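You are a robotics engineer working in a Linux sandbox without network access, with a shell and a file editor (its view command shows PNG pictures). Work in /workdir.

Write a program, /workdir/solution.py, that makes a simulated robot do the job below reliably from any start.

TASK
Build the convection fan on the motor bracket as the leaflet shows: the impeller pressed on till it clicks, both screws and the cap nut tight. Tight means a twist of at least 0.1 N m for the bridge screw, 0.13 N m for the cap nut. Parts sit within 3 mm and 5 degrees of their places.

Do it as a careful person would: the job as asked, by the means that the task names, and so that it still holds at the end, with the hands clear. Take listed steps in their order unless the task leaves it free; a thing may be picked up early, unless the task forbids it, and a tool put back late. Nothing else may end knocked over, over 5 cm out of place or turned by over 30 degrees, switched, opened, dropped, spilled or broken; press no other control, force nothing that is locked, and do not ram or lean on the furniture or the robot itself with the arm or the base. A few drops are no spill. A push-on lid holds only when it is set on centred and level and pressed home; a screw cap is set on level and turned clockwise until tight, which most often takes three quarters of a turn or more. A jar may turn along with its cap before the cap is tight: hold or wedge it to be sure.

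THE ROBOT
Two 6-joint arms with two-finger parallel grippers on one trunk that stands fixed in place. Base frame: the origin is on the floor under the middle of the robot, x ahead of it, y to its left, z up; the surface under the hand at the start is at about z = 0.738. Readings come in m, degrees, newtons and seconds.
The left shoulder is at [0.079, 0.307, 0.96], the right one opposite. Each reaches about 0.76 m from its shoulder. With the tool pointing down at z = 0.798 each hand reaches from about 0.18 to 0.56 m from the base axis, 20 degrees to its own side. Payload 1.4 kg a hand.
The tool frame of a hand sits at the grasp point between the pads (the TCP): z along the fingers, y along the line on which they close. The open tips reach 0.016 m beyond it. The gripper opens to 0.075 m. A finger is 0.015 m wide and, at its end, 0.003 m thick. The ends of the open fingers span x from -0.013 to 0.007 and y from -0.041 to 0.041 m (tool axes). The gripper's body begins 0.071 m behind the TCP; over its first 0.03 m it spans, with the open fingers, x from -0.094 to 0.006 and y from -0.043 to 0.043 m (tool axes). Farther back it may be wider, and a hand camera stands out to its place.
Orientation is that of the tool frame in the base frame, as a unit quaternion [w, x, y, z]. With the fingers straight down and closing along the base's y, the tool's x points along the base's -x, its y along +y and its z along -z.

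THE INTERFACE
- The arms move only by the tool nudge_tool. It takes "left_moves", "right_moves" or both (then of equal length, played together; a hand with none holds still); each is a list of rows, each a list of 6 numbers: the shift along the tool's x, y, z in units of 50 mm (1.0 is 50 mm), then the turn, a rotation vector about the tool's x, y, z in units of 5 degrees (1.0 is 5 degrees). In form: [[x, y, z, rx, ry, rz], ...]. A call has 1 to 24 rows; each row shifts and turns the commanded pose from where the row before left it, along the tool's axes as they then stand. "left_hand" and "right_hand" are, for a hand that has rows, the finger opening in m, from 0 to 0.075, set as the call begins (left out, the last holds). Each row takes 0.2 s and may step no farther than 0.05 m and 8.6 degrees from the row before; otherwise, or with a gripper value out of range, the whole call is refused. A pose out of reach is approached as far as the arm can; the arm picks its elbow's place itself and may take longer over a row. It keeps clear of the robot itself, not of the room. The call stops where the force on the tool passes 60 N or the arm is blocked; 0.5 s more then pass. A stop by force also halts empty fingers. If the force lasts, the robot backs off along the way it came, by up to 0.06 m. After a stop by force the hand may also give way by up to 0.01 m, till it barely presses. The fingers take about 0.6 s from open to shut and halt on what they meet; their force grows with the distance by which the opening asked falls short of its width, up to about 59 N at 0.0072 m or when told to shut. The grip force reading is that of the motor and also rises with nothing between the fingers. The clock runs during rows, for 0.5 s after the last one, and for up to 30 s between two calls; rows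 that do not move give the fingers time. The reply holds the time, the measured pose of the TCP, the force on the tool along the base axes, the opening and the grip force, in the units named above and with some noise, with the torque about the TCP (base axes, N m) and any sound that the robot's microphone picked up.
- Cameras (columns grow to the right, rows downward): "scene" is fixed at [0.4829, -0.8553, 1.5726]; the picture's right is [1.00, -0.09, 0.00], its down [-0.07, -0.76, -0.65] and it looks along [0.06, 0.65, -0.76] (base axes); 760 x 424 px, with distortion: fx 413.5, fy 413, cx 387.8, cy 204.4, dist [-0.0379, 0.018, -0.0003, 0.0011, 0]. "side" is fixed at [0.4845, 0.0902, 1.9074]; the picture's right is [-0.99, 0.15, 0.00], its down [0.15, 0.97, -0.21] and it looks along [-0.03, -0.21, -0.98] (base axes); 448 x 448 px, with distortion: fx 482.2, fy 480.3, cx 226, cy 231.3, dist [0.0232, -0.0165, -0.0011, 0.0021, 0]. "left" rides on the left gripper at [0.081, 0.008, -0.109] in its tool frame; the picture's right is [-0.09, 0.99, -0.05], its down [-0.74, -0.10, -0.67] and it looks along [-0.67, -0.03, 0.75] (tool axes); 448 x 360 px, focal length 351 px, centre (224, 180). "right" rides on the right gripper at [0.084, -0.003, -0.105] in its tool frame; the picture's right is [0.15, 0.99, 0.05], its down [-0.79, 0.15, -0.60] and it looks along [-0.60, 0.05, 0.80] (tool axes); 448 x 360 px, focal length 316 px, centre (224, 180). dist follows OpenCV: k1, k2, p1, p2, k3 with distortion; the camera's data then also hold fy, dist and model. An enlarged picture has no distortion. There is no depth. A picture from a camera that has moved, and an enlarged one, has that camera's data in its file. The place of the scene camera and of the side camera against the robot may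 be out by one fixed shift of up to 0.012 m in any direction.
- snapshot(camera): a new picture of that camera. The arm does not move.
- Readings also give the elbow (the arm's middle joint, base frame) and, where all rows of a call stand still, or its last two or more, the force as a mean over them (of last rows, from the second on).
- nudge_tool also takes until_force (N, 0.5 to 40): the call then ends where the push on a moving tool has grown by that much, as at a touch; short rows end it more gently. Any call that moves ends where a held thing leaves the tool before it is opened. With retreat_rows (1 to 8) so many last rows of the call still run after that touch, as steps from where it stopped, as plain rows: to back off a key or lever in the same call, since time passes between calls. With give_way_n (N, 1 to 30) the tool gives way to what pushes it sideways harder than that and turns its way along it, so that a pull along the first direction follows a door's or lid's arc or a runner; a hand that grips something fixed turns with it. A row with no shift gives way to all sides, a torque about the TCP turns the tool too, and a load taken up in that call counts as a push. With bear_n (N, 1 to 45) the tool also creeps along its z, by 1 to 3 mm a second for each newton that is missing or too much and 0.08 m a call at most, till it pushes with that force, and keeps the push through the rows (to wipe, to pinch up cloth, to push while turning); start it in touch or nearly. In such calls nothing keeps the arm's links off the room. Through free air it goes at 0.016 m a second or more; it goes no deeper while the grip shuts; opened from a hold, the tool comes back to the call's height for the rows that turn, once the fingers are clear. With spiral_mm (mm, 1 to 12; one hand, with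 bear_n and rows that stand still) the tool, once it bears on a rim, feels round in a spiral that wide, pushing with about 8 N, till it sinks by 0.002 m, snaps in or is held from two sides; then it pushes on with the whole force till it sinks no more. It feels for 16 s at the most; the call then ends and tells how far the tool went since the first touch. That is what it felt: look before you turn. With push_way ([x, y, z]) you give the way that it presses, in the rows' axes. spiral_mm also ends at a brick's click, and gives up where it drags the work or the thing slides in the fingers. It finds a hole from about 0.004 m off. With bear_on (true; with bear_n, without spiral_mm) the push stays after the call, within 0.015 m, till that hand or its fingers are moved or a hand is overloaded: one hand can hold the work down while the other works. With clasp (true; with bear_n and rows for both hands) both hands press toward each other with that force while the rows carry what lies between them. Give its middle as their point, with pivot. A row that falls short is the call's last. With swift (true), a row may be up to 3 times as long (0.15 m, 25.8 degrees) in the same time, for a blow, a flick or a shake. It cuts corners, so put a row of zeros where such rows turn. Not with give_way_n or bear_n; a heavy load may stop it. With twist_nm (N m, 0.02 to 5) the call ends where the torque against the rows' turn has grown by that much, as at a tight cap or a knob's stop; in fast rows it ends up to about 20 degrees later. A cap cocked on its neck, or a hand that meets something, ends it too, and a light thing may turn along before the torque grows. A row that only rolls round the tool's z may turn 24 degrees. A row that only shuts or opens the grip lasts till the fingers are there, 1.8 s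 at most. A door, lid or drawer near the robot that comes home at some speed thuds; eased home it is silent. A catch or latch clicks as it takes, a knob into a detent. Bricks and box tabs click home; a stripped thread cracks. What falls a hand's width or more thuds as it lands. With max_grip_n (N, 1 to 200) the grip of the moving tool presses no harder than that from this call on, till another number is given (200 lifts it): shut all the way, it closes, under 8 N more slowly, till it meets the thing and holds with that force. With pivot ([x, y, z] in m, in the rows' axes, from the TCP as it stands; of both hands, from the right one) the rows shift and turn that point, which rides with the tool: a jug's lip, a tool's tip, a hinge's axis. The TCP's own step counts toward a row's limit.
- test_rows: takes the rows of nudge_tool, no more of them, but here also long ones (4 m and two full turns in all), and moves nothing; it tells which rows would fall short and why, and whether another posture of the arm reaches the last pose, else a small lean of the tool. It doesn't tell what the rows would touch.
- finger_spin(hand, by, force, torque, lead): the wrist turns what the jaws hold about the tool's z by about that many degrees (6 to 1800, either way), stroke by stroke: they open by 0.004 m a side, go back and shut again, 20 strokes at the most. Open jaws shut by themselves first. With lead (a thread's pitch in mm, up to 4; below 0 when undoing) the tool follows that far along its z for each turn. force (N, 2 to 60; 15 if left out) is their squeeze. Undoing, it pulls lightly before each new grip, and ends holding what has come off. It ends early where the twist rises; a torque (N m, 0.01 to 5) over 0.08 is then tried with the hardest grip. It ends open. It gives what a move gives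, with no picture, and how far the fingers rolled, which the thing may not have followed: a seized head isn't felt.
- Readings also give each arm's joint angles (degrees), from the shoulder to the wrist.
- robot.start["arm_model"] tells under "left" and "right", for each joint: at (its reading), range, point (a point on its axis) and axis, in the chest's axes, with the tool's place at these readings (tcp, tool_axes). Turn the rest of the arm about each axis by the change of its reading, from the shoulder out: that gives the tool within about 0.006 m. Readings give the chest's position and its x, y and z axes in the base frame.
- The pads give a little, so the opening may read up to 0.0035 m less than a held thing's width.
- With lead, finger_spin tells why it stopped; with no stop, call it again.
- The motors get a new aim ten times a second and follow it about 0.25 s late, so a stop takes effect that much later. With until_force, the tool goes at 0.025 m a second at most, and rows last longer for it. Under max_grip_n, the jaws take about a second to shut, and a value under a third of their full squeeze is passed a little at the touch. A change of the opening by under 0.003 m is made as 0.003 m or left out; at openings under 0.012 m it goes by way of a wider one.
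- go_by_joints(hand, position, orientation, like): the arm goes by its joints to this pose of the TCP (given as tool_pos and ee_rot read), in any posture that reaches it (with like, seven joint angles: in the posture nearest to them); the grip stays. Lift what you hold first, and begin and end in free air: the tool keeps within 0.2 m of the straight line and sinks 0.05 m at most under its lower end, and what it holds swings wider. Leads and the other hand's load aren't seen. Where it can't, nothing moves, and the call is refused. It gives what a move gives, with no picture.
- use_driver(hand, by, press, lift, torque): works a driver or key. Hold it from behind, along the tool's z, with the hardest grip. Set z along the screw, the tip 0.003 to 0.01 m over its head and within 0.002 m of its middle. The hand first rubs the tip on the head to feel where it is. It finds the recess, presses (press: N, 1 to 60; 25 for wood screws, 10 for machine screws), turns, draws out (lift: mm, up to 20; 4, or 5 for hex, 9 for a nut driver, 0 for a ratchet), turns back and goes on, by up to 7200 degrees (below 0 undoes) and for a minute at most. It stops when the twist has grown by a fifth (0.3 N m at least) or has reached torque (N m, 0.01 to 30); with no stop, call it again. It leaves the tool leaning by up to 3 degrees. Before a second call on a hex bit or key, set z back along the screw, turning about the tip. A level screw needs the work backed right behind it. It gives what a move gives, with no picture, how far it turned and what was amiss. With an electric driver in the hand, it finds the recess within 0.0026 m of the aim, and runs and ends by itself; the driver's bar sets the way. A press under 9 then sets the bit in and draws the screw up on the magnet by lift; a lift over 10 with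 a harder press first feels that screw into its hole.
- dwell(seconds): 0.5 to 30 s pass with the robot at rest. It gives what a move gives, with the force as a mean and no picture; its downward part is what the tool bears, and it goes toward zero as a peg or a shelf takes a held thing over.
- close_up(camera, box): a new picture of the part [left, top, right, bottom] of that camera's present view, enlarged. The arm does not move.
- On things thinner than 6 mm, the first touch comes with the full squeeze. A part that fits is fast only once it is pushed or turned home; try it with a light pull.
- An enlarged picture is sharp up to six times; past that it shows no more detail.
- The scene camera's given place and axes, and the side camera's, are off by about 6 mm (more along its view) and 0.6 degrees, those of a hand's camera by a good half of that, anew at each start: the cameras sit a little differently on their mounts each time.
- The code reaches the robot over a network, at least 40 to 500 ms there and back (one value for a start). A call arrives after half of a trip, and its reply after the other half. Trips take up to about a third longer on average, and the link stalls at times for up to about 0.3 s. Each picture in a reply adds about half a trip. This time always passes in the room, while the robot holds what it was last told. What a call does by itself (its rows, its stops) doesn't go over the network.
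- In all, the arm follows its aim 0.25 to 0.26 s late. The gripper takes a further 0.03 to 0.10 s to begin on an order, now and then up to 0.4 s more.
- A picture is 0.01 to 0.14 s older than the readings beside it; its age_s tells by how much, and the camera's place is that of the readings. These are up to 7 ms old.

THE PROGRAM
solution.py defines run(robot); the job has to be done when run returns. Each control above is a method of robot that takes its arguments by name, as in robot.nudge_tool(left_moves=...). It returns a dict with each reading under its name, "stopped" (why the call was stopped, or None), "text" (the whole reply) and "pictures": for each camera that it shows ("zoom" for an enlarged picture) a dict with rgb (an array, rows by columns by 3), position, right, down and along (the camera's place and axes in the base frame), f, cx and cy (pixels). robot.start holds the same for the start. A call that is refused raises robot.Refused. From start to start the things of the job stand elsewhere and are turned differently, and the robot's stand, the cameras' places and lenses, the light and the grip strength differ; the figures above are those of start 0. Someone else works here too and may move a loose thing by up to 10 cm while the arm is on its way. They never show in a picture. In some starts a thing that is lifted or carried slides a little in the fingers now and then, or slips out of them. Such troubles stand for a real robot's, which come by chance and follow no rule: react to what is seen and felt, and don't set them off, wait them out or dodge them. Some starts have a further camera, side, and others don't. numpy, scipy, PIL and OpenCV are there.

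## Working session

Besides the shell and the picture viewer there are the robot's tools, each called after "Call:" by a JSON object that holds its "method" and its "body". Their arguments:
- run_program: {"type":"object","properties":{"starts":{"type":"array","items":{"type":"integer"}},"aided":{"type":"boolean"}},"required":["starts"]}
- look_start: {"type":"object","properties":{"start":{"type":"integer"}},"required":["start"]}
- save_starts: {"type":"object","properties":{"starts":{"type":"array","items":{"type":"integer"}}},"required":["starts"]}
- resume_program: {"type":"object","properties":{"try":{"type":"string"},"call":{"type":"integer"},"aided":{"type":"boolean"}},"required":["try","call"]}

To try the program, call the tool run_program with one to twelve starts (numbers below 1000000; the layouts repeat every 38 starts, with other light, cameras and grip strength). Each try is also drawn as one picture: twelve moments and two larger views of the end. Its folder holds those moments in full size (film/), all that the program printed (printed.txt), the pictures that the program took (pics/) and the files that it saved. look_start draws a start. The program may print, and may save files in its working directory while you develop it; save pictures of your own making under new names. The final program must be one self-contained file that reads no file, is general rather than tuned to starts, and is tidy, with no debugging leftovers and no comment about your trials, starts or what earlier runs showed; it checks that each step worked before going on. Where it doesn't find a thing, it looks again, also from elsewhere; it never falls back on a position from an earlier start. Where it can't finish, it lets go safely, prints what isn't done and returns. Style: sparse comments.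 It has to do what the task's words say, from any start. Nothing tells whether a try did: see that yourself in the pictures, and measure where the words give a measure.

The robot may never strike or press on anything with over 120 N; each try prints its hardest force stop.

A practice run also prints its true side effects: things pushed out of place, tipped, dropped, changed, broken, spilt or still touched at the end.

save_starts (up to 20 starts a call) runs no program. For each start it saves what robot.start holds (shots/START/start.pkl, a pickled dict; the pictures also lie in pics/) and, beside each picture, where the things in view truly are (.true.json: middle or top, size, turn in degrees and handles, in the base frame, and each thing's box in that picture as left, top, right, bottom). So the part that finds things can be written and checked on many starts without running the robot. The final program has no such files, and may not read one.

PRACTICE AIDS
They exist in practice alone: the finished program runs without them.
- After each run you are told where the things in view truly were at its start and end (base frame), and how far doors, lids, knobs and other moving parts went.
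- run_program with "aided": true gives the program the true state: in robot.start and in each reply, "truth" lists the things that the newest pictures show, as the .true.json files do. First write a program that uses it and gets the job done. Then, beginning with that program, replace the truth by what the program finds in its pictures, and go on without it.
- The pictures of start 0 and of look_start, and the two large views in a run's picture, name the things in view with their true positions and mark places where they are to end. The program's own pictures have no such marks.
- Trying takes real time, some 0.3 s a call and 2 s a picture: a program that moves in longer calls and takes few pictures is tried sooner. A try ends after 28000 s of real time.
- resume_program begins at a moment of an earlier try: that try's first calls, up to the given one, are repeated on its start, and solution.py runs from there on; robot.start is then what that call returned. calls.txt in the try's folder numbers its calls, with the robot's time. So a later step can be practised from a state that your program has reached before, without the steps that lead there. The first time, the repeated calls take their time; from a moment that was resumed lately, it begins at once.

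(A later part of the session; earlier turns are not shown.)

```bash
cd /workdir && cat src/k_find.py
```

```text
# ---------------------------------------------------------------- finding things

# Where the hands survey from: the bearing toward the middle, the distance, the height, and the tilt, roll and lean of the tool.
LOOKOUTS = [(-35, 270, 60, 8, 0, 0), (5, 270, 60, 8, 0, 0), (45, 270, 60, 8, 0, 0), (25, 240, 20, 0, 100, 0),
            (45, 420, 85, 24, 100, 0), (5, 450, 85, 27, 100, 0), (5, 450, 85, 24, 100, 30), (45, 450, 85, 24, 100, 30),
            (5, 450, 85, 27, -100, 0), (-30, 420, 85, 24, -100, 0), (-45, 240, 20, 0, -100, 0)]
LARGE = ('bracket', 'stator', 'impeller', 'disc')
# Spots on the flat tops of parts, where a small one may come to lie.
LEDGES = {'bracket': list(itertools.product(range(-64, 65, 32), (-36, 0, 36), [7])),
          'stator': list(itertools.product((-20, 20), (-18, 18), [20])), 'bridge': [(x, 0, 9) for x in (-24, 0, 24)],
          'impeller': [rot(UP * turn)[0] * radius + 2 * UP for radius, step in ((25, 6), (52, 3)) for turn in TURNS[1::step]]}


def attitudes(kind, fallen):
    """How a part may lie, the usual way first."""
    usual = {'screw': LYING['screw'], 'washer': pose(UP * 0.012)}.get(kind, np.eye(4))
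    other = {**LYING, 'washer': np.eye(4), 'screw': pose(UP * 16.4 * MM, rot([np.pi, 0, 0]))}
    capsized = [pose(UP * 15.3 * MM, rot([0, 164 * DEG, 0]))] * (kind == 'nut')
    return [usual, other[kind], *capsized] if fallen and kind in other else [usual]


def probes(kind, eye):
    """Some points of a part that show their tone to an eye in the part's frame, and those tones."""
    shapes, points, tones = DRAWINGS[kind], [], []
    for shape in shapes:
        if shape.solid and shape.tone:
            skin = shape.skin(2 * MM)
            inner = skin - np.clip(0.25 * (skin - skin.mean(0)), -3 * MM, 3 * MM)
            keep = ~covered(shapes, eye, skin, -0.03 * MM)
            for hole in shapes:
                if isinstance(hole, Round) and not hole.solid and hole.radius > 8 * MM and kind != 'rotor':
                    keep &= norm(skin - hole.centre - UP * hole.high, axis=1) > hole.radius
            points += list(inner[keep])
            tones += [shape.tone] * keep.sum()
    chosen = np.random.default_rng(0).permutation(len(points))[:48]
    return np.array(points)[chosen], np.array(tones)[chosen]


def core(kind, T):
    """Points well within a part at T."""
    return apply(T, 0.75 * SKINS[kind] + 0.25 * SKINS[kind].mean(0))


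def carve(sights, level):
    """The cells of the space over the bench through which no picture shows the bare bench."""
    clear = np.zeros((56, 400, 200), np.uint8)
    for view, C in sights:
        bare = cv2.erode(cv2.medianBlur(view.tones()['bench'].astype(np.uint8), 3), None)
        lens = np.array([[view.f, 0, view.centre[0]], [0, view.f, view.centre[1]], [0, 0, 1]]) @ inv(C)[:3]
        for k, layer in enumerate(clear):
            plane = np.array([[CELL, 0, CORNER[0]], [0, CELL, CORNER[1]], [0, 0, level + k * CELL], [0, 0, 1]])
            layer |= cv2.warpPerspective(bare, lens @ plane, layer.shape[::-1], flags=cv2.WARP_INVERSE_MAP)
    return clear == 0


def opened(mask, *size):
    return cv2.morphologyEx(mask.astype(np.uint8), cv2.MORPH_OPEN, np.ones(size, np.uint8))


def filled(shape, outlines):
    mask = np.zeros(shape, np.uint8)
    for points in outlines:
        cv2.fillConvexPoly(mask, cv2.convexHull(points.round().clip(-3000, 3000).astype(np.int32)), 1)
    return mask


def in_reach(points):
    return (points[:, 0] > 0.17) & (np.hypot(points[:, 0] - 0.08, abs(points[:, 1]) - 0.2) < 0.75)


class Finder(Fitter):
    """Surveys the bench and finds parts by their colours and edges."""

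    def __init__(self, robot):
        super().__init__(robot)
        self.fresh, self.doubts, self.last_seen = {}, Counter(), {}

    def tone_share(self, view, tones, points, names):
        """The share of points, along the last but one axis, that show their tone."""
        u = view.pixels(apply(inv(view.frame.pose()), points))
        x, y = np.moveaxis(u.round().clip(0, view.size - 1).astype(int), -1, 0)
        names = np.broadcast_to(names, x.shape[-1])
        return sum(tones[name][y[..., names == name], x[..., names == name]].sum(-1) for name in set(names)) / len(names)

    def candidates(self, view, tones, kind, attitude):
        """Poses at which a part could lie, by the colours alone, each with a score."""
        C, (points, names) = view.frame.pose(), probes(kind, attitude[2, :3])
        points = apply(attitude, points)
        middle = points.mean(0)
        size = norm(points - middle, axis=1).max()
        step = max(2, int(0.3 * min(size, 2.2 * points.std(0)[:2].min()) * view.f / (C[2, 3] - self.level())))
        pixels = np.mgrid[4:view.size[0] - 4:step, 4:view.size[1] - 4:step].reshape(2, -1).T
        rays = np.column_stack([(pixels - view.centre) / view.f, np.ones(len(pixels))]) @ C[:3, :3].T
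        spots = C[:3, 3] + rays * (self.level() + middle[2] - C[2, 3]) / np.minimum(rays[:, 2:], -0.05)
        spots = spots[in_reach(spots) & (self.shore is None or self.inland(spots + [CELL, 0, 0]) > 0)]
        circle = np.column_stack([np.cos(TURNS), np.sin(TURNS), 0 * TURNS])
        spots = spots[self.tone_share(view, tones, spots[:, None] + circle[::2] * 0.4 * size, names[:12]) > 0.2]
        if len(spots):
            spots = spots[~self.hider(view)(apply(inv(C), spots))]
        period = SYMMETRY.get(kind, 0) if abs(attitude[2, 2]) > 0.9 else 2 * np.pi
        turns = np.arange(0, period if period > 3 else 1e-3, 30 * DEG if size < 0.02 else 15 * DEG)
        scores = np.zeros((len(turns), len(spots)))
        for row, turn in zip(scores, turns):
            offsets = (points - middle) @ rot(UP * turn).T
            row += self.tone_share(view, tones, spots[:, None] + offsets, names)
            row -= 0.6 * self.tone_share(view, tones, spots[:, None] + offsets * 2.4, names)
        bare = self.tone_share(view, tones, spots[:, None] + circle * (1.4 * size + 6 * MM), 'bench')
        score = scores.max(0) + np.minimum(bare - 0.4, 0.3 * (bare - 0.4))
        found = []
        while len(found) < 4 and score.max(initial=0) > 0.42:
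            k = score.argmax()
            found.append((score[k], yawed(turns[scores[:, k].argmax()], spots[k]) @ pose(-middle) @ attitude))
            score[norm(spots - spots[k], axis=1) < 1.5 * size] = 0
        return found

    def overlap(self, points, things, exact=False):
        """The share of the points that lie within things, or within their hulls."""
        inside = 0
        for thing in things:
            solids = [shape for shape in thing.shapes if shape.solid] if exact else [Hull(thing.skin / MM)]
            inside += np.min([solid.distance(apply(inv(thing.pose()), points)) for solid in solids], 0) < 0
        return np.mean(inside)

    def likeness(self, view, kind, T, ledge, least):
        """The fit of a part some millimetres off T, its merit, and whether its edges and its colours are there."""
        thing = self.add(kind, T, np.zeros(6))
        thing.fix(view.frame, T)
        errors = deviations(7 + 50 * thing.size, 1, 1, 5) if ledge else deviations(2 + 50 * thing.size, 3, 1, 5)
        fit = self.compare(view, thing, thing.doubt(errors, pivot=thing.middle), np.pi)
        self.forget(thing)
        if fit:
            T, (points, names) = view.frame.pose() @ fit.T, probes(kind, inv(fit.T)[:3, 3])
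            colour = self.tone_share(view, view.tones(), apply(T, points), names)
            borne = not ledge or self.overlap(apply(T, thing.middle) - np.outer(np.arange(14) * MM, UP), [ledge], True)
            say('confirm', view.cam, kind, T[:3, 3] / MM, f'{fit.score:.2f} {fit.share:.2f} {fit.count} {colour:.2f} {self.overlap(core(kind, T), self.things, ledge):.2f}', borne); DBG(view, thing, fit)
            if fit.good(least) and (colour > 0.55 or kind in LARGE) and borne and self.overlap(core(kind, T), self.things, ledge) < 0.2:
                return fit, fit.score * min(fit.share, 0.7) - 0.002 * fit.strain, fit.share > min(0.7, 1.5 - fit.score)
        return fit, 0, False

    def confirm(self, camera, kind, T, ledge=None, least=0.55):
        """Takes an enlarged picture of a candidate, and adds the part in the attitude that matches best.

        Where a ledge is named, T is no more than a spot on that part."""
        thing = self.add(kind, T, np.zeros(6))
        centre = thing.place(thing.middle)
        self.forget(thing)
        floor, margin, fallen = (T[2, 3], 0.023, True) if ledge else (self.level(), 0.01, kind in self.last_seen)
        crowded = not ledge and self.overlap(core(kind, T), self.things) > 0.4
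        view, found = None if crowded else self.zoom(camera, centre, 1.3 * thing.size + margin), [(None, 0, False, None)]
        for attitude in attitudes(kind, fallen)[bool(ledge) and kind == 'washer':] if view else []:
            ray, middle = centre - view.frame.place(), apply(attitude, thing.middle)
            guess = pose(centre + ray * (floor + middle[2] - centre[2]) / ray[2] - middle) @ attitude
            found.append((*self.likeness(view, kind, guess, ledge, least), attitude))
        fit, _, there, attitude = max(found, key=lambda entry: entry[1])
        if there:
            T = view.frame.pose() @ fit.T @ inv(attitude)
            thing = self.add(kind, yawed(yaw_of(T), [*T[:2, 3], floor]) @ attitude,
                             deviations(100, 4 if fallen and not ledge else 0.1, 0.1, 20), ledge)
            self.take(view, thing, fit)
            self.fresh[thing] = camera if camera in self.fixed else None
            say('FOUND', kind, thing.place(thing.middle) / MM, round(thing.pose()[2, 2], 1), ledge and ledge.kind, tr(kind))
            if kind == 'washer' and attitude[2, 3] and not self.known('rest'):
                self.fresh[self.add('rest', pose([*thing.place()[:2], self.level()]), deviations(4, 0.1, 0.1, 5))] = None
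            self.unchart(self.things[-1])
        return there

    def unchart(self, thing):
        """A part that was missed at first may stand in the map as clutter."""
        points = thing.points()
        near = cKDTree(points[:, :2]).query(self.clutter[:, :2])[0] < 0.012
        if self.shore is not None and thing.kind not in self.last_seen:
            self.clutter = self.clutter[~near]

    def known(self, kind):
        return [thing for thing in self.things if thing.kind == kind]

    def missing(self):
        return PARTS - Counter(thing.kind for thing in self.things)

    def spot(self, camera, view):
        """Looks for all missing parts in a picture."""
        outlines = [view.pixels(apply(inv(view.frame.pose()) @ thing.pose(), shape.skin(5 * MM)))
                    for thing in self.things for shape in thing.shapes if shape.solid and thing.kind != 'rest']
        known = cv2.dilate(filled(view.rgb.shape[:2], [u for u in outlines if view.inside(u, -20).any()]), None) > 0
        tones = {tone: mask | known if tone == 'bench' else mask & ~known for tone, mask in view.tones().items()}
        for kind in [kind for kind in self.missing() if all(self.blur(view, twin) < 0.012 for twin in self.known(kind))]:
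            found = [entry for attitude in attitudes(kind, kind == 'rotor' and kind in self.last_seen)
                     for entry in self.candidates(view, tones, kind, attitude)]
            for score, T in sorted(found, key=lambda entry: -entry[0])[:self.missing()[kind] + 2]:
                if self.missing()[kind]:
                    say('cand', kind, T[:3, 3] / MM, round(score, 2))
                    self.confirm(camera, kind, T)

    def shows(self, view, thing):
        points = apply(inv(view.frame.pose()) @ thing.pose(), thing.skin[::1 + len(thing.skin) // 60])
        return np.mean(view.inside(view.pixels(points), 8) & ~self.hider(view, thing)(points))

    def blur(self, view, thing):
        return np.trace(self.belief.relation(view.frame, thing)[1][:3, :3]) ** 0.5

    def scan(self, camera, view):
        """Gets its bearings from the large known things, checks fresh finds from this side, and looks for more."""
        large = [thing for thing in self.things if thing.size > 0.025 and thing.kind != 'rest' and self.shows(view, thing) > 0.4]
        for thing in sorted(large, key=lambda thing: -thing.size):
            self.measure(view, thing, least=0.55)
        for thing in [thing for thing in self.things if self.fresh.get(thing, camera) != camera]:
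            if self.shows(view, thing) < 0.7 or self.blur(view, thing) > 0.015:
                continue
            close = self.zoom(camera, thing.place(thing.middle), 1.3 * thing.size + 0.01)
            if self.measure(close, thing, thing.doubt(deviations(1, 0, 0, 3), pivot=thing.middle), 0.5, np.pi):
                del self.fresh[thing]
            elif self.shows(view, thing) > 0.9:
                say('unconfirmed', thing.kind, camera)
                self.doubts[thing] += 1
                if self.doubts[thing] > 2:
                    self.forget(thing)
        for first, second in itertools.combinations(self.things, 2):
            if first.kind == second.kind and norm(first.place(first.middle) - second.place(second.middle)) < 8 * MM:
                self.forget(second)
        self.spot(camera, view)
        view.maps.clear()

    def visit(self, arm, inward, radius, height, tilt, roll, lean):
        heading = inward * arm.mirror * DEG
        axes = hand_axes(heading, tilt * DEG, lean * arm.mirror * DEG) @ rot(UP * roll * arm.mirror * DEG)
        self.travel(arm, pose(arm.base + rot(UP * heading) @ [radius, 0, height] * MM, axes), 0.075)

    def fixed_views(self, points, radius):
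        for arm in self.arms:
            self.park(arm)
        for camera, point in itertools.product(self.fixed, points):
            view = self.zoom(camera, np.array([*point[:2], self.level()]), radius)
            if view:
                yield camera, view

    def close_views(self, points):
        for point in points:
            arm = self.peer(np.array([*point[:2], self.level()]))
            if arm:
                yield arm.side, self.shoot(arm.side)

    def wide_views(self):
        for arm in self.arms:
            yield from self.fixed_views([(0.5, -0.1), (0.5, 0.2), (0.5, -0.4)], 0.2)
            for stop in LOOKOUTS:
                with suppress(Blocked):
                    self.visit(arm, *stop)
                    view = self.shoot(arm.side)
                    self.measure_fingers(arm, view)
                    yield arm.side, view

    def search_ledges(self, kind):
        """Looks for a small part on top of the flat ones, from two sides; a screw shows but faintly on them."""
        ledges = [thing for thing in self.things if thing.kind in LEDGES and kind not in (*LARGE, 'rotor')]
        ledges.sort(key=lambda ledge: norm(ledge.place() - self.last_seen.get(kind, 0)))
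        for least, ledge in itertools.product((0.55, 0.42 if kind == 'screw' else 0.55), ledges):
            arm = self.peer(ledge.place(np.mean(LEDGES[ledge.kind], 0) * MM))
            view = arm and self.shoot(arm.side)
            if self.measure(view, ledge, ledge.doubt(deviations(3, 0, 0, 3), pivot=ledge.middle)):
                spots = ledge.place(np.array(LEDGES[ledge.kind]) * MM)
                hidden = self.hider(view)(apply(inv(view.frame.pose()), spots + UP * 5 * MM))
                if any(self.confirm(arm.side, kind, pose(spot), ledge, least) for spot in spots[~hidden]):
                    thing = self.things[-1]
                    if any(self.look(eye, thing, least=0.38) for eye in self.vantages(None, thing.place())):
                        return True
                    self.forget(thing)
        return False

    def search(self, kind, thorough=True):
        """Looks for one more part of a kind: where it was last, on other parts and, if thorough, all over the bench."""
        count, near = len(self.known(kind)), [self.last_seen[kind]] if kind in self.last_seen else []
        grid = np.array([(x, y) for y in np.arange(-0.54, 0.5, 0.14) for x in (0.28, 0.45, 0.62)])
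        grid = grid[self.inland(grid + [0.05, 0]) > 0] + np.random.default_rng(len(self.eyes)).uniform(-1, 1, 2) * [0.03, 0.07]

        def tour(*views):
            for camera, view in itertools.chain(*views):
                self.scan(camera, view)
                if len(self.known(kind)) > count:
                    return True
            return False
        say('SEARCH', kind, near, thorough, tr(kind))
        return (tour(self.close_views(near * 2), self.fixed_views(near, 0.16)) or self.search_ledges(kind)
                or thorough and tour(self.wide_views() if near else [], self.close_views(grid)))

    def regain(self):
        """Finds where the fan stands, after something may have pushed it. Tells whether it was seen."""
        bracket, near = self.mounted['bracket'], next((arm for arm in self.arms if not arm.parked), None)
        riders = [thing for thing in self.things if thing.parent is bracket]
        for shift, turn in ((4, 0), (20, 35 * DEG), (45, np.pi)):
            for camera in itertools.chain((arm.side for arm in self.vantages(near, bracket.place())), self.fixed):
                view = self.zoom(camera, bracket.place(UP * 0.04), 0.074 + 2 * shift * MM)
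                if self.measure(view, bracket, bracket.doubt(deviations(shift, 0, 0, 3)), 0.43, turn, riders=riders):
                    self.measure_others(view, bracket.place(), 0.13, None)
                    return True
        return False

    def register(self, view, C):
        """The pose, near C, from which an earlier picture shows the things where they are now known to be."""
        kept = self.belief.x.copy(), self.belief.P.copy()
        self.belief.P *= 0.01
        view.frame = Frame(self.belief, None, C, deviations(3, 3, 0.4, 0.4))
        for thing in sorted(self.things, key=lambda thing: -thing.size):
            if self.shows(view, thing) > 0.5:
                self.measure(view, thing, least=0.55)
        C = view.frame.pose()
        self.belief.x, self.belief.P = kept
        view.maps.clear()
        return C

    def chart(self, solid):
        """Maps the bench's outline, and all that stands on it besides the parts."""
        _, labels, stats, _ = cv2.connectedComponentsWithStats(opened(~solid[0], 5, 5))
        top = filled(labels.shape, [np.argwhere(labels == 1 + stats[1:, cv2.CC_STAT_AREA].argmax())[:, ::-1]])
        self.shore = cv2.distanceTransform(top, cv2.DIST_L2, 5) * CELL
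        known = cv2.dilate(filled(top.shape, [cells(thing.points()) for thing in self.things]), None)
        foot = solid[0] & (self.shore > 2 * CELL) & (known == 0)
        leaflets = opened(foot, 5, 5) & cv2.dilate(opened(foot, 41, 13), np.ones((9, 25), np.uint8))
        blobs = cv2.connectedComponents(opened(foot & (leaflets == 0), 3, 3))[1]
        blocks = np.isin(blobs, blobs[(blobs > 0) & (self.shore > 0.03)])  # slivers along the edge are unseen bench
        heights = blocks * np.maximum(solid.cumprod(0, np.uint8).sum(0, int), 61 * (
            (solid[32:54].mean(0) > 0.9) & solid[:15].all(0)))  # a driver's handle stands out over its shaft
        heights = np.where(leaflets, np.minimum(1.9 * leaflets.cumsum(1), 66), heights)  # leaflets lean back
        x, y = np.meshgrid(*(CORNER[k] + CELL * np.arange(top.shape[1 - k]) for k in (0, 1)))
        beyond = cv2.distanceTransform(1 - top, cv2.DIST_L2, 5) * CELL
        heights[(abs(beyond - 0.06) < CELL / 2) & (y < -0.4) & (x > 0.4)] = 50  # the next table
        body = np.arange(67)[:, None, None] < heights
        k, j, i = np.nonzero(body & ~binary_erosion(body, border_value=1))
        points = np.column_stack([x[j, i], y[j, i], self.level() + (k + 0.5) * CELL])
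        self.clutter = points[in_reach(points)]

    def survey(self):
        sights, arms = [], {arm.side: arm for arm in self.arms}
        for arm in self.arms:
            arm.relax()
        for camera, view in self.wide_views():
            self.scan(camera, view)
            sights.append((view, arms.get(camera), arms[camera].q if camera in arms else None))
        for frame in [self.top] + self.known('bracket'):  # from here on, the map is held to these two
            now = self.belief.x[frame.own]
            self.belief.learn(lambda: self.belief.x[frame.own] - now, frame.own, np.diag(deviations(0.2, 0.2, 1, 0.2) ** -2))
        self.chart(carve([(view, self.register(view, arm.pose(q) @ arm.camera.local() if arm else view.frame.pose()))
                          for view, arm, q in sights], self.level()))
```

```bash
cd /workdir && cat src/i_plan.py src/h_space.py src/c_parts.py
```

```text
# ---------------------------------------------------------------- planning

PAD, TIP = UP * 10.5 * MM, UP * 16.3 * MM
TILTS = np.array([-32, -25, -18, -9, 0, 8, 16, 24, 32, 39, 45, 50, 53, 56]) * DEG
TURNS = np.arange(24) * 15 * DEG
RELEASE = 7 * MM
HOPELESS = 14.0


def upright(T):
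    return T[2, 2] > 0.9


def tips(T, width):
    """The height of the lowest corner of the fingertips."""
    return apply(T, [(x, side * (width / 2 + 2.7 * MM), TIP[2]) for x in (-5.1 * MM, 6 * MM) for side in (1, -1)])[:, 2].min()


def closing_ways(kind, T):
    """The styles of grip for a part at T, each with a bearing along which the jaws close."""
    if kind in KEYED:
        return [(style, bearing(T[:3, style.axis]) + style.turn + turn) for style in GRIPS[kind] for turn in TURNS[::12]]
    if kind == 'nut' and not upright(T):
        return list(itertools.product(GRIPS[kind], bearing(T[:3, 1]) + TURNS[::12]))
    if abs(T[2, 2]) > 0.9:
        return list(itertools.product(GRIPS[kind], yaw_of(T) + TURNS[::{'disc': 4, 'nut': 2}.get(kind, 1)]))
    length = SKINS[kind][:, 2].max() / MM
    if kind == 'rotor':
        more = [style._replace(lean=lean * DEG, cost=style.cost + 0.5) for style in GRIPS[kind][:2] for lean in (-28, 28)]
    else:
        more = [Style(0, length / 2, length, 0, 1.5, axis=2)] + [Style(0, 3.5, 6, 0, 2.5)] * (kind == 'screw')
    ways = [(style, bearing(T[:3, 2]) + turn) for style in GRIPS[kind] + more for turn in TURNS[6 * (style.axis != 2)::12]]
    return ways + [(ASLANT, way + turn) for _, way in ways for turn in (-30 * DEG, 30 * DEG) if kind == 'screw']


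class Hold:
    """One way for an arm to take a thing that stands at T."""

    def __init__(self, space, thing, T, style, way, tilt):
        self.space, self.arm, self.thing, self.style, self.tilt = space, space.arm, thing, style, tilt
        self.spot, self.width = rot(UP * style.turn) @ [style.x, 0, style.z] * MM, style.width * MM
        pad = apply(T, self.spot)
        bottom = T[2, 3] + (style.floor * MM if upright(T) else (thing.skin @ T[2, :3]).min() - 1.3 * MM)
        self.tool = pose(pad, rot(T[:3, 2] * style.lean) @ hand_axes(way - np.pi / 2, tilt)) @ pose(-PAD)
        self.tool[2, 3] += max(0, bottom + 2.5 * MM - tips(self.tool, self.width))
        self.floor, self.grip = tips(self.tool, self.width) - 0.8 * MM, inv(T) @ self.tool
        self.key = (self.arm.side, style, tilt, *self.grip[2, :3].round(1),
                    round(wrap(way - yaw_of(T) + 1), 2) * (SYMMETRY.get(thing.kind, 0) > 3))
        self.cost = style.cost + 0.5 * (tilt / (45 * DEG)) ** 2
        self.checked, self.room, self.opening, self.back = False, 0, None, None
        self.blind, self.tries = style == ASLANT, 0

    def check(self):
        """Adds what reach and room cost, and settles the opening and the way in."""
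        if not self.checked:
            self.checked = True
            q = self.arm.joints(self.tool)
            self.cost += awkwardness(q)
            if self.cost < np.inf:
                self.room = min(self.clearance(), self.space.link_room(q))
                self.cost += tightness(self.room)
            if self.cost < np.inf and not self.in_sight(0.025):
                self.cost += 1.5
        return self.cost

    def in_sight(self, distance):
        middle = apply(self.tool @ inv(self.grip), self.thing.middle)
        return self.thing.size > 0.025 or self.space.sight(pose(self.back * distance) @ self.tool, middle)

    def clearance(self):
        own = apply(inv(self.grip), self.thing.skin)
        wide = own[(abs(own[:, 1]) > self.width / 2 + 1.5 * MM) & (apply(self.tool, own)[:, 2] > self.floor)]
        room = min(self.space.hand_room(self.tool, self.width, self.floor), self.arm.distance(own, 0)[1].min() + 2 * MM)
        if room < MM:
            return room
        points = np.vstack([wide, self.space.near(self.tool, self.floor)])
        gaps = np.array([2.5, 4, 6, 9]) * MM
        rooms = np.minimum.accumulate([self.arm.distance(points, self.width + 2 * gap)[0].min(initial=FAR) for gap in gaps])
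        best = np.minimum(rooms, gaps).argmax()
        self.opening = self.width + 2 * gaps[best]
        ways = []
        for back in (-self.tool[:3, 2], (UP - self.tool[:3, 2]) / 2, UP):
            if slack(self.arm.joints(pose(back * 0.045) @ self.tool)) > DEG:
                ways.append((min(self.space.hand_room(pose(back * d) @ self.tool, self.opening, self.floor)
                                 for d in (0.008, 0.018, 0.03, 0.045)), back))
                if ways[-1][0] > min(rooms[best], 6 * MM):
                    break
        way_room, self.back = max(ways, key=lambda way: way[0], default=(0, None))
        return min(room, rooms[best], gaps[best] + MM, way_room)


class Target:
    """Poses at any of which a thing is to end, coming down from `rise` above; it may be let go `short` of them."""

    def __init__(self, poses, rise=0.03, easy_tilt=np.pi, short=0.0):
        self.poses, self.rise, self.easy_tilt, self.short, self.costs = poses, rise, easy_tilt, short, {}

    def best(self, space, grip, width, leeway=0.0):
        """The cost, the pose and the height of release that suit a thing held in this way."""
        tilt = (angle_between((self.poses[0] @ grip)[:3, 2], -UP) / self.easy_tilt) ** 2
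        best, options = (np.inf, None, 0), []

        def cramp(room):
            return tightness(room + leeway * MM, 4 * MM) + 70 * max(0.012 - room, 0)
        for T in self.poses if tilt < HOPELESS and abs((self.poses[0] @ grip)[2, 1]) < 0.6 else []:
            cost = awkwardness(space.arm.joints(pose(UP * self.rise) @ T @ grip), leeway)
            if cost < np.inf:
                options.append(((cost + awkwardness(space.arm.joints(T @ grip), leeway)) / 2 + tilt, T))
        for cost, T in sorted(options, key=lambda option: option[0]):
            room = space.link_room(space.arm.joints(T @ grip))
            heights = [*np.arange(self.rise, self.short, -0.015), *np.linspace(self.short, 0, int(self.short / 0.003) + 1)]
            for height in heights:
                if cost + cramp(room) >= best[0]:
                    break
                tool = pose(UP * height) @ T @ grip
                floor = tips(tool, width) + MM
                room = min(room, space.hand_room(tool, width, floor), space.hand_room(tool, width + RELEASE, floor))
                total = cost + cramp(room) + 100 * height
                if height <= self.short and total < best[0]:
                    best = total, T, height
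        return best

    def cost(self, hold):
        if hold.key not in self.costs:
            self.costs[hold.key] = self.best(hold.space, hold.grip, hold.width)[0]
        return self.costs[hold.key]


class Plan:
    """Works out how to take one thing to a target."""

    def __init__(self, bench, thing, target, without=(), extra=()):
        self.bench, self.thing, self.target = bench, thing, target
        self.spaces = {arm: Space(bench, arm, (thing, *without), extra) for arm in bench.arms}

    def holds(self, T):
        holds = []
        for arm, space in self.spaces.items():
            reach = norm((apply(T, self.thing.middle) - arm.base)[:2])
            for (style, way), tilt in itertools.product(closing_ways(self.thing.kind, T), TILTS):
                roll = wrap(way - np.pi / 2 - bearing(T[:3, 3] - arm.base))
                if abs(roll) < 125 * DEG and reach < 0.57 + (0.3 * np.sin(tilt) - 0.04) * np.cos(roll) + 0.2 * abs(style.lean):
                    hold = Hold(space, self.thing, T, style, way, tilt)
                    hold.cost += 0.1 * roll ** 2 + 2 * sum(
                        norm(untwist(inv(tool) @ hold.tool) / deviations(20, 20, 25, 25)) < 1 for tool in self.bench.failed)
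                    holds.append(hold)
        return holds

    def direct(self, T, limit=np.inf):
        """The cheapest hold that takes the thing from T to the target, with its cost."""
        best = None
        onward = [(hold, self.target.cost(hold)) for hold in self.holds(T) if hold.cost < limit and not hold.blind]
        for hold, cost in sorted(onward, key=lambda pair: pair[0].cost + pair[1]):
            if hold.cost + cost + 0.15 >= limit:
                break
            if hold.check() + cost < limit:
                best, limit = hold, hold.cost + cost
        return (limit, best) if best else (np.inf, None)

    def some_holds(self):
        """A few good and unlike holds for the thing as it stands."""
        chosen = []
        for hold in sorted(self.holds(self.thing.pose()), key=Hold.check):
            like = [other for other in chosen if other.arm is hold.arm]
            if hold.cost < np.inf and len(like) < 6 and all(
                    norm(untwist(inv(other.tool) @ hold.tool)[3:]) > (22 if upright(self.thing.pose()) else 12) * DEG
                    for other in like):
                chosen.append(hold)
        return chosen

    def resting(self):
        """The attitudes in which the thing may be laid down."""
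        T, kind = self.thing.pose(), self.thing.kind
        if kind == 'screw' and T[2, 2] < -0.9:
            return [pose(UP * 0.011, rot([0, 112 * DEG, 0]))]  # from there it topples on to its side
        if kind in LYING and (kind == 'screw' or T[2, 2] < 0.7):
            return [np.eye(4)] * (kind in (*RINGS, 'nut')) + [LYING[kind]]
        return [np.eye(4)]

    def spots(self, later, builder):
        """Free places on the bench, the handiest first, each with a cost."""
        grid = np.array(list(itertools.product(np.arange(0.24, 0.68, 0.01), np.arange(-0.6, 0.6, 0.01))))
        radius = norm((self.thing.skin - self.thing.middle) @ self.resting()[-1][:2, :3].T, axis=1).max()
        room = cKDTree(np.vstack([plan.spaces[builder].points[:, :2] for plan in (self, later)])).query(grid)[0] - radius
        edge = self.bench.inland(grid) - radius
        cost = (15 * np.maximum(abs(norm(grid - builder.base[:2], axis=1) - 0.37) - 0.06, 0)
                + 50 * np.maximum(0.04 - room, 0) + 30 * np.maximum(0.04 - edge, 0)
                + norm(grid - self.thing.place()[:2], axis=1))
        cost[(room < 0.008) | (edge < 0.003)] = np.inf
        while cost.min() < np.inf:
            k = cost.argmin()
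            yield cost[k], np.append(grid[k], self.bench.level())
            cost[norm(grid - grid[k], axis=1) < 0.035] = np.inf

    def halfway(self, holds, later, builder, limit=np.inf):
        """The cheapest hold and resting pose from which a later plan gets the thing on, with the whole cost."""
        best, tried = (limit, None, None), 0
        for spot_cost, spot in itertools.islice(self.spots(later, builder), 200 if holds else 0):
            if tried >= (8 if best[0] < HOPELESS else 25) or spot_cost + holds[0].cost > best[0]:
                break
            reached = False
            for attitude in self.resting():
                centred = pose(-apply(attitude, self.thing.middle) * [1, 1, 0]) @ attitude
                poses = [yawed(turn, spot) @ centred for turn in TURNS]
                alike = SYMMETRY.get(self.thing.kind, 0) < 3 and upright(attitude)
                for group in [poses] if alike else [[T] for T in poses[::2]]:
                    down = Target(group)
                    cost, hold = min(((hold.cost + down.cost(hold) + spot_cost, hold) for hold in holds),
                                     key=lambda pair: pair[0])
                    reached |= cost < np.inf
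                    T = down.best(hold.space, hold.grip, hold.width)[1] if cost < best[0] else None
                    if T is not None:
                        cost += min(later.direct(T, best[0] - cost)[0], HOPELESS + 3 * spot_cost)
                        if cost < best[0]:
                            best = cost, hold, T
            tried += reached
        return best

# ---------------------------------------------------------------- free space

FAR = 0.025


class Blocked(Trouble):
    """No way has room enough."""


def body_distance(points, base):
    shelf = np.maximum(points[:, 0] - 0.18, points[:, 2] - 0.86)
    return np.minimum(shelf, norm(points[:, :2] - base[:2], axis=1) - 0.09)


def awkwardness(q, leeway=0.0):
    room = slack(q) / DEG + leeway
    return np.inf if room < 3 else 0.15 * max(0, 9 - room) + 0.15 * q[5] ** 2 + 0.8 * q[4] ** 2


def tightness(room, wanted=6 * MM):
    return np.inf if room < 1.2 * MM else 6 * max(0, 1 - room / wanted) ** 2


class Space:
    """What an arm has to keep clear of."""

    def __init__(self, bench, arm, without=(), extra=()):
        self.arm, self.level = arm, bench.level()
        things = [thing for thing in bench.things if thing not in without and thing is not arm.held]
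        arms = [arm.partner.surface(arm.partner.q)] if arm.partner.busy else []
        self.points = np.vstack([bench.clutter, *extra, *arms] + [thing.points() for thing in things])
        self.tree = cKDTree(self.points)

    def near(self, T, floor=-np.inf):
        """The points near the hand and above a floor, in the tool's frame."""
        p = apply(inv(T), self.points)
        return p[(abs(p - (0, 0, -0.09)) < (0.145, 0.09, 0.135)).all(1) & (self.points[:, 2] > floor)]

    def hand_room(self, T, width, floor=-np.inf):
        corners = apply(T, self.arm.corners)
        return np.concatenate([*self.arm.distance(self.near(T, floor), width), corners[:, 2] - self.level - 3 * MM,
                               body_distance(corners, self.arm.base), [FAR]]).min()

    def link_room(self, q):
        centres, radii = self.arm.balls(q)
        return (np.minimum(self.tree.query(centres, distance_upper_bound=0.1)[0], centres[:, 2] - self.level) - radii)[:-3].min()

    def room(self, q, width):
        T = self.arm.pose(q)
        tips = apply(T, [(0, width / 2, 0.016), (0, -width / 2, 0.016)])
        room = min(self.hand_room(T, width), self.link_room(q), tips[:, 2].min() - self.level)
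        if self.arm.held:
            load = apply(T @ self.arm.held.local(), self.arm.held.skin[::1 + len(self.arm.held.skin) // 250])
            load[:, 2] -= self.arm.held.weight * MM
            room = min(room, self.tree.query(load, distance_upper_bound=FAR)[0].min(),
                       load[:, 2].min() - self.level, body_distance(load, self.arm.base).min())
        return room

    def cost(self, T, floor, wanted):
        """How awkward and how cramped it is to have the shut hand at T."""
        q = self.arm.joints(T)
        cost = awkwardness(q)
        return cost + tightness(min(self.hand_room(T, 0, floor), self.link_room(q)), wanted) if cost < np.inf else cost

    def sight(self, T, point):
        """Whether the hand's camera sees a point with the tool at T."""
        camera = T @ self.arm.mount
        seen = apply(inv(camera), point)
        ray = np.linspace(point, camera[:3, 3], 60)[int(0.9 / norm(seen)):]
        return (abs(seen[:2]) + 3 * MM < seen[2] * self.arm.field).all() and (
            self.tree.query(ray, distance_upper_bound=3 * MM)[0] > 1).all()

    def raised(self, q, height):
        """Stops on the way straight up to a height."""
        rise = height - forward(q, self.arm.base)[2, 3]
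        return [lifted(q, part) for part in np.linspace(0, rise, 1 + max(0, int(np.ceil(rise / 0.055))))[1:]]

    def detours(self, start, goal):
        yield []
        low = min(forward(q, self.arm.base)[2, 3] for q in (start, goal))
        for rise in (0.03, 0.06, 0.09, 0.12, 0.15, 0.19, 0.24):
            yield self.raised(start, low + rise) + self.raised(goal, low + rise)[::-1]
        for height, rise in itertools.product((0.2, 0.28), (0.05, 0.12, 0.2)):
            hub = inverse(pose([0.3, 0, self.level + height], hand_axes(0, 15 * DEG)), self.arm.base * UP)
            hubs = [np.concatenate([q[:1], hub[1:5], q[5:] / 2]) for q in (start, goal)]
            yield self.raised(start, low + rise) + hubs + self.raised(goal, low + rise)[::-1]

    def steps(self, stops):
        route = []
        for a, b in zip(stops, stops[1:]):
            x = untwist(inv(forward(a, self.arm.base)) @ forward(b, self.arm.base))
            n = int(np.ceil(max(norm(x[:3]) / 0.028, norm(x[3:]) / (7 * DEG), abs(b - a).max() / (8 * DEG)) - 1e-6))
            route += [a + (b - a) * (k + 1) / n for k in range(n)]
        before = ([stops[0]] * 2 + route)[-2]
        return route[:-1] + [before + (stops[-1] - before) * share for share in (0.6, 0.9, 1)]

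    def soundings(self, route, width):
        """Places along a route with the room at each; the less room, the closer together."""
        room = 0
        for a, b in zip([self.arm.q] + route, route):
            x = untwist(inv(forward(a, self.arm.base)) @ forward(b, self.arm.base))
            length, share = norm(x[:3]) + 0.06 * norm(x[3:]) + 1e-9, 0
            while share < 1:
                share = min(1, share + (max(room, 0) + 5 * MM) / length)
                q = a + share * (b - a)
                room = self.room(q, width)
                yield self.arm.pose(q)[:3, 3], room

    def route(self, goal, width):
        """Joint readings that lead to the goal by the lowest way that has room."""
        ends = [(self.arm.pose(q)[:3, 3], self.room(q, width)) for q in (self.arm.q, goal)]
        least = min(4 * MM, min(room for _, room in ends) - 2 * MM)
        best, best_lack = None, np.inf
        for detour in self.detours(self.arm.q, goal):
            route, lack = self.steps([self.arm.q, *detour, goal]), 0
            for place, room in self.soundings(route, width):
                wanted = min(0.02, *(end_room - 2 * MM + 0.2 * norm(place - end) for end, end_room in ends))
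                lack = max(lack, wanted - room) if room > least else np.inf
                if lack >= best_lack - MM:
                    break
            else:
                best, best_lack = route, lack
            if best_lack < MM:
                break
        if best is None:
            raise Blocked(f'the {self.arm.side} arm finds no free way')
        return best


# ---------------------------------------------------------------- part drawings

DRAWINGS = {
    'bracket': [Box((-79.7, 79.7), (-54.8, 54.8), (4, 7), 'grey'), patch((25, 75.2), (-48.5, -39.4), 7),
                Round(10.95, (7, 18), 'brass', bore=4.2), Round(3.95, (7, 33.8), 'brass', -55),
                Round(4.35, (7, 58), 'steel', 26, 2.55), Round(4.35, (7, 58), 'steel', -26, 2.55)],
    'rotor': [Round(4, (0.7, 16), 'steel'), Round(15, (15.9, 34), 'steel'), Round(14, 35), Round(4, (35, 64.2), 'steel'),
              Round(3, (65, 107.4), 'steel'), Round(2.9, (107.2, 117.2), 'steel'), Round(2, 118.7)],
    'long spacer': [Round(8, (0, 16), 'blue', bore=5.1)],
    'stator': [Box((-36, 36), (-27, 27), (0, 20), 'black'), Round(16.1, 20), Round(4.85, 20, x=26),
               Round(4.85, 20, x=-26), Box((39, 66), (-17, 17), (2, 27), 'copper'),
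               Box((36, 64), (19, 27), (0, 20), 'black'), Box((36, 64), (-27, -19), (0, 20), 'black'),
               Box((37.7, 68), (17, 19), (0, 29)), Box((37.7, 68), (-19, -17), (0, 29))],
    'short spacer': [Round(8, (0, 12), 'brass', bore=5.1)],
    'bush': [Round(8, (0, 10.5), 'white', bore=4.4)],
    'bridge': [Box((-37, 37), (-11, 11), (0, 9), 'grey'), Round(8.95, 9, 'brass', bore=4.15),
               Round(3.15, 9, x=26), Round(3.15, 9, x=-26)],
    'screw': [Round(2.9, (1.5, 12.2), 'steel'), Round(2, 0), Round(5.5, (12.2, 15.4), 'steel'), Round(4.45, 16.4)],
    'disc': [Round(27, (0, 1.5), 'white'), Round(8, (1.5, 12), 'white', bore=3.25)] + vanes(6, (14, 25.9), 0.62, (1.5, 11), 'white'),
    'collar': [Round(8, (0, 12), 'black', bore=3.3)],
    'impeller': [Round(68, (0, 2), 'black'), Round(11.9, (2, 15), 'black', bore=3.1)] + vanes(8, (42, 67.3), 0.5, (2, 18), 'black'),
    'washer': [Round(11, (0, 4), 'red', bore=3.3)],
    'nut': [Round(13, (0, 12), 'brass', flats=12), Round(3.1, 0)],
    'rest': [Box((-19.3, 19.3), (-19.3, 19.3), (0, 4)), Box((-19.3, 19.3), (-5.8, 5.8), (4, 12))],
}
SKINS = {kind: np.vstack([shape.skin(5 * MM) for shape in shapes if shape.solid]) for kind, shapes in DRAWINGS.items()}
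BORE = DRAWINGS['stator'][1]
SKINS['stator'] = np.vstack([SKINS['stator'][norm(SKINS['stator'][:, :2], axis=1) > BORE.radius],
                             BORE.circle(BORE.radius, BORE.high, 3 * MM)[0]])
SYMMETRY = {'bracket': 360 * DEG, 'stator': 360 * DEG, 'bridge': 180 * DEG, 'rest': 180 * DEG, 'disc': 60 * DEG,
            'impeller': 45 * DEG, 'nut': 30 * DEG}
PARTS = Counter({'bracket': 1, 'impeller': 1, 'stator': 1, 'disc': 1, 'bridge': 1, 'rotor': 1, 'nut': 1, 'washer': 1,
                 'long spacer': 2, 'short spacer': 2, 'bush': 1, 'collar': 1, 'screw': 2})
RINGS = ('long spacer', 'short spacer', 'bush', 'collar')
KEYED, SPINNING = ('stator', 'bridge'), ('disc', 'impeller', 'nut')
LYING = {kind: pose(UP * z * MM, rot([0, tilt * DEG, 0]))
         for kind, z, tilt in [('screw', 2.45, 76), ('rotor', 15, 90), ('nut', 13, 90), *((ring, 8, 90) for ring in RINGS)]}
WEIGHTS = {'bracket': 6.0, 'stator': 4.0, 'rotor': 1.3, 'impeller': 1.0, 'bridge': 0.4, 'nut': 0.3}

# A style of grip: x and z of the point between the pads, the width, the floor under the tips, a cost, the part's
# axis that the jaws close along (if they do), a turn of all this about z, and how far the hand leans round z.
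Style = namedtuple('Style', 'x z width floor cost axis turn lean', defaults=(0, 0, None, 0, 0))
GRIPS = {'bracket': [Style(0, 13, 22, 7), Style(26, 40, 9, 7, 1), Style(-26, 40, 9, 7, 1)],
         'rotor': [Style(0, 53, 8), Style(0, 85, 6, 0, 1), Style(0, 25, 30, 0, 2)],
         'stator': [Style(16, 13, 54, axis=1), Style(-25, 19, 22, 0, 4, 0),
                    *(Style(-29.5, 19, 31, 0, 4.5, 0, turn * DEG) for turn in (-36.9, 36.9))],
         'bridge': [Style(x, 5, 22, 0, abs(x) / 28, 1) for x in (0, 14, -14, 28, -28)],
         'long spacer': [Style(0, 11, 16)], 'short spacer': [Style(0, 7, 16)], 'bush': [Style(0, 6, 16)],
         'collar': [Style(0, 7, 16)], 'screw': [Style(0, 13.8, 11)], 'disc': [Style(0, 7, 52, 0.5)],
         'impeller': [Style(0, 9, 24, 2)], 'washer': [Style(0, 2, 22, -3), Style(0, 2, 22, -1.5, 1)], 'nut': [Style(0, 7, 26.3)]}
ASLANT = Style(0, 11, 13, 0, 5)  # a screw taken anyhow, to be laid down elsewhere

# A finger by height: z, the x of its back edge, its thickness.
FINGER = ((16.3, -5.1, 2.7), (1, -18.6, 5.4), (-11.1, -26.3, 7.55), (-29, -37.6, 14.85), (-44, -52, 21), (-68, -92, 24))
FRONT = 6


def finger_lines(width):
    half = width / MM / 2
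    return [path(*[(back, side * half, z) for z, back, _ in FINGER[3::-1]], (FRONT, side * half, FINGER[0][0]),
                 *[(FRONT, side * (half + thick), z) for z, _, thick in FINGER[:5]]) for side in (1, -1)]


FINGER_HULLS = [Hull([(x, y, z) for z, back, thick in rows for x in (FRONT, back) for y in (0, thick)])
                for rows in (FINGER[:3], FINGER[2:5], FINGER[4:])]
HAND_HULLS = [Box((-94, 6), (-45, 45), (-92, -68)), Box((-92, -14), (-30, 30), (-200, -92))]
```

```bash
cd /workdir && cat src/g_world.py; cat lg.sh win.sh; cat dev/res.py
```

```text
# ---------------------------------------------------------------- the bench

CELL, CORNER = 4 * MM, np.array([0.16, -0.8])


def cells(points):
    return ((points[..., :2] - CORNER) / CELL).round().clip(0, [199, 399]).astype(np.int32)


class Bench:
    """The cameras, the arms and the things, and the ways to measure where they are."""

    def __init__(self, robot):
        self.robot, self.belief, self.things = robot, Belief(), []
        self.top = Frame(self.belief, None, pose(UP * 0.738), deviations(0, 8, 0.05, 0))
        self.arms = [Arm(robot, side, self.belief) for side in ('left', 'right')]
        self.arms[1].partner, self.arms[0].partner = self.arms
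        self.lenses = robot.start['pictures']
        self.cameras = {arm.side: arm.camera for arm in self.arms}
        self.clutter = np.array(list(itertools.product(np.arange(0.5, 0.8, 0.01), np.arange(-0.7, 0.7, 0.01), [0.98])))
        self.shore, self.failed, self.eyes, self.greens = None, [], [], {name: [] for name in self.lenses}
        self.fixed = [name for name in self.lenses if name not in self.cameras]
        for name in self.fixed:
            self.cameras[name] = Frame(self.belief, None, camera_pose(self.lenses[name]), deviations(8, 11, 0.6, 0.6))

    def level(self):
        return self.top.place()[2]

    def inland(self, points):
        """How far points are from the edge of the bench."""
        x, y = np.moveaxis(cells(points), -1, 0)
        return self.shore[y, x]

    def add(self, kind, T, errors, support=None):
        support = support or self.top
        thing = Thing(kind, self.belief, support, inv(support.pose()) @ T, np.zeros(6))
        thing.loosen(thing.doubt(errors, pivot=thing.middle * [1, 1, thing.kind == 'screw']))
        self.things.append(thing)
        return thing

    def forget(self, thing):
        self.things.remove(thing)
        if thing.own[-1] == len(self.belief.x) - 1:
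            self.belief.x, self.belief.P = self.belief.x[:-6], self.belief.P[:-6, :-6]

    def shoot(self, camera, box=None):
        if box is None:
            picture = self.robot.snapshot(camera=camera)['pictures'][camera]
        else:
            picture = self.robot.close_up(camera=camera, box=[int(round(b)) for b in box])['pictures']['zoom']
        for arm in self.arms:
            if arm.side == camera:
                axes = (camera_pose(picture) @ inv(arm.mount))[:3, :3]
                arm.q = inverse(pose(picture['position'] - axes @ arm.mount[:3, 3], axes), arm.base)
        return View(picture, self.cameras[camera], self.greens[camera])

    def zoom(self, camera, point, radius):
        """An enlarged picture of a ball round the point, or None if that is out of sight."""
        lens = self.lenses[camera]
        size, p = np.array(np.shape(lens['rgb'])[1::-1]), apply(inv(self.cameras[camera].pose()), point)
        u = p[:2] / max(p[2], 1e-3)
        u = u * (1 + lens.get('dist', [0])[0] * min(u @ u, 1)) * lens['f'] + [lens['cx'], lens['cy']]
        span = radius / max(p[2], 1e-3) * lens['f']
        if p[2] < 0.03 or (abs(u - size / 2) > size / 2 + 0.7 * span).any():
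            return None
        half = size / 2 * np.clip(2 * span / size.min(), 1 / 6, 1)
        if half[0] > 0.45 * size[0]:
            return self.shoot(camera)
        u = np.clip(u, half, size - half)
        return self.shoot(camera, np.concatenate([u - half, u + half]))

    def hider(self, view, *ignored):
        """A test for whether points in the camera's frame are hidden by the hands or by other things."""
        C = view.frame.pose()
        others = [(thing, inv(thing.pose()) @ C) for thing in self.things if thing not in ignored]

        def hidden(points):
            out = np.zeros(len(points), bool)
            rays = points / norm(points, axis=1)[:, None]
            for thing, T in others:
                middle = apply(inv(T), thing.middle)
                if (middle @ middle - (rays @ middle) ** 2).min() < (thing.size + 2 * MM) ** 2:
                    out |= covered(thing.shapes, T[:3, 3], apply(T, points - rays * 0.8 * MM), 0.3 * MM)
            for arm in self.arms:
                out |= arm.hides(C[:3, 3], apply(C, points), arm.camera is view.frame)
            return out
        return hidden

    def take(self, view, frame, fit):
        slots = sorted(set(view.frame.slots()) ^ set(frame.slots()))
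        self.belief.learn(lambda: untwist(inv(view.frame.pose() @ fit.T) @ frame.pose()), slots, fit.info, fit.pull)

    def compare(self, view, thing, doubt=0, turn=0, riders=()):
        T, spread_ = self.belief.relation(view.frame, thing)
        if T[2, 3] < 0.03:
            return None
        guesses = []
        for M in thing.turns(turn):
            R = np.kron(np.eye(2), M[:3, :3])
            guesses.append((T @ M, R.T @ spread_ @ R + doubt))
        shapes = [Placed(shape, rider.local()) for rider in riders for shape in rider.shapes
                  if rider.kind in KEYED or isinstance(shape, Round)]
        return match(view, thing.shapes + shapes, guesses, self.hider(view, thing, *riders))

    def measure(self, view, thing, doubt=None, least=0.45, turn=0, astray=None, riders=()):
        """Looks for a thing at its expected place, or shifted and turned, and learns from it. Tells if it is there.

        An arm that is named as astray may be farther off than usual, too. Riders count as parts of the thing."""
        if view is None:
            return False
        fit = self.compare(view, thing, riders=riders)
        if doubt is not None and (fit is None or fit.score < 0.8 or fit.strain > 20):
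            kept = self.belief.P.copy()
            if astray:
                self.belief.fade(astray.wobble, 1, np.diag(3 * WOBBLE) ** 2)
            shifted = self.compare(view, thing, doubt, turn, riders)
            if shifted and shifted.good(least) and not (fit and fit.good(shifted.score - 0.07) and fit.strain < 25):
                say('shifted', thing.kind, bool(astray))
                thing.loosen(doubt)
                thing.T, fit = inv(thing.parent.pose()) @ view.frame.pose() @ shifted.expected, shifted
            else:
                self.belief.P = kept
        if fit and fit.good(least):
            self.take(view, thing, fit)
            return True
        return False

    def measure_fingers(self, arm, view):
        guess = self.belief.relation(view.frame, arm)
        fit = match(view, finger_lines(arm.width), [guess], lambda points: np.zeros(len(points), bool))
        if fit and fit.score > 0.5:
            self.take(view, arm, fit)


#!/bin/bash
# lg.sh START [RUN] ; F=1 keeps fits
R=$(ls -d /workdir/runs/$2*_start$1 | tail -1); P="  fit|  trim|^ +[~^]+$"; [ -n "$F" ] && P=" none$|  trim|^ +[~^]+$"
grep -v -E "$P" $R/log.txt | sed 's/np.float64//g; s/\(\.[0-9][0-9]\)[0-9]*/\1/g; s/  */ /g' | cut -c1-${W:-170}
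#!/bin/bash
# win.sh START RUN FROM TO
/workdir/lg.sh $1 $2 | awk -F'[# ]' -v a=$3 -v b=$4 '$2>=a && $2<=b' | grep -v "CHECKP\|torque grew" | sed 's/Style(x=\([-0-9.]*\), z=\([-0-9.]*\).*)/S(\1,\2)/' | cut -c1-${C:-170}
def main(robot):
    global KEEP
    KEEP = False
    B = load_state('041_start28', 172, robot)
    try: B.persist(B.prepare); say('DONE')
    except (Trouble, robot.Refused) as e: say('GAVE UP', e, _tb.format_exc()); print('GAVE UP', e)
    for t in B.loose('screw'): say('holds', t.place() / MM, [round(h.cost, 1) for h in Plan(B, t, None).some_holds()], B.outlook(t).direct(t.pose())[0])
```

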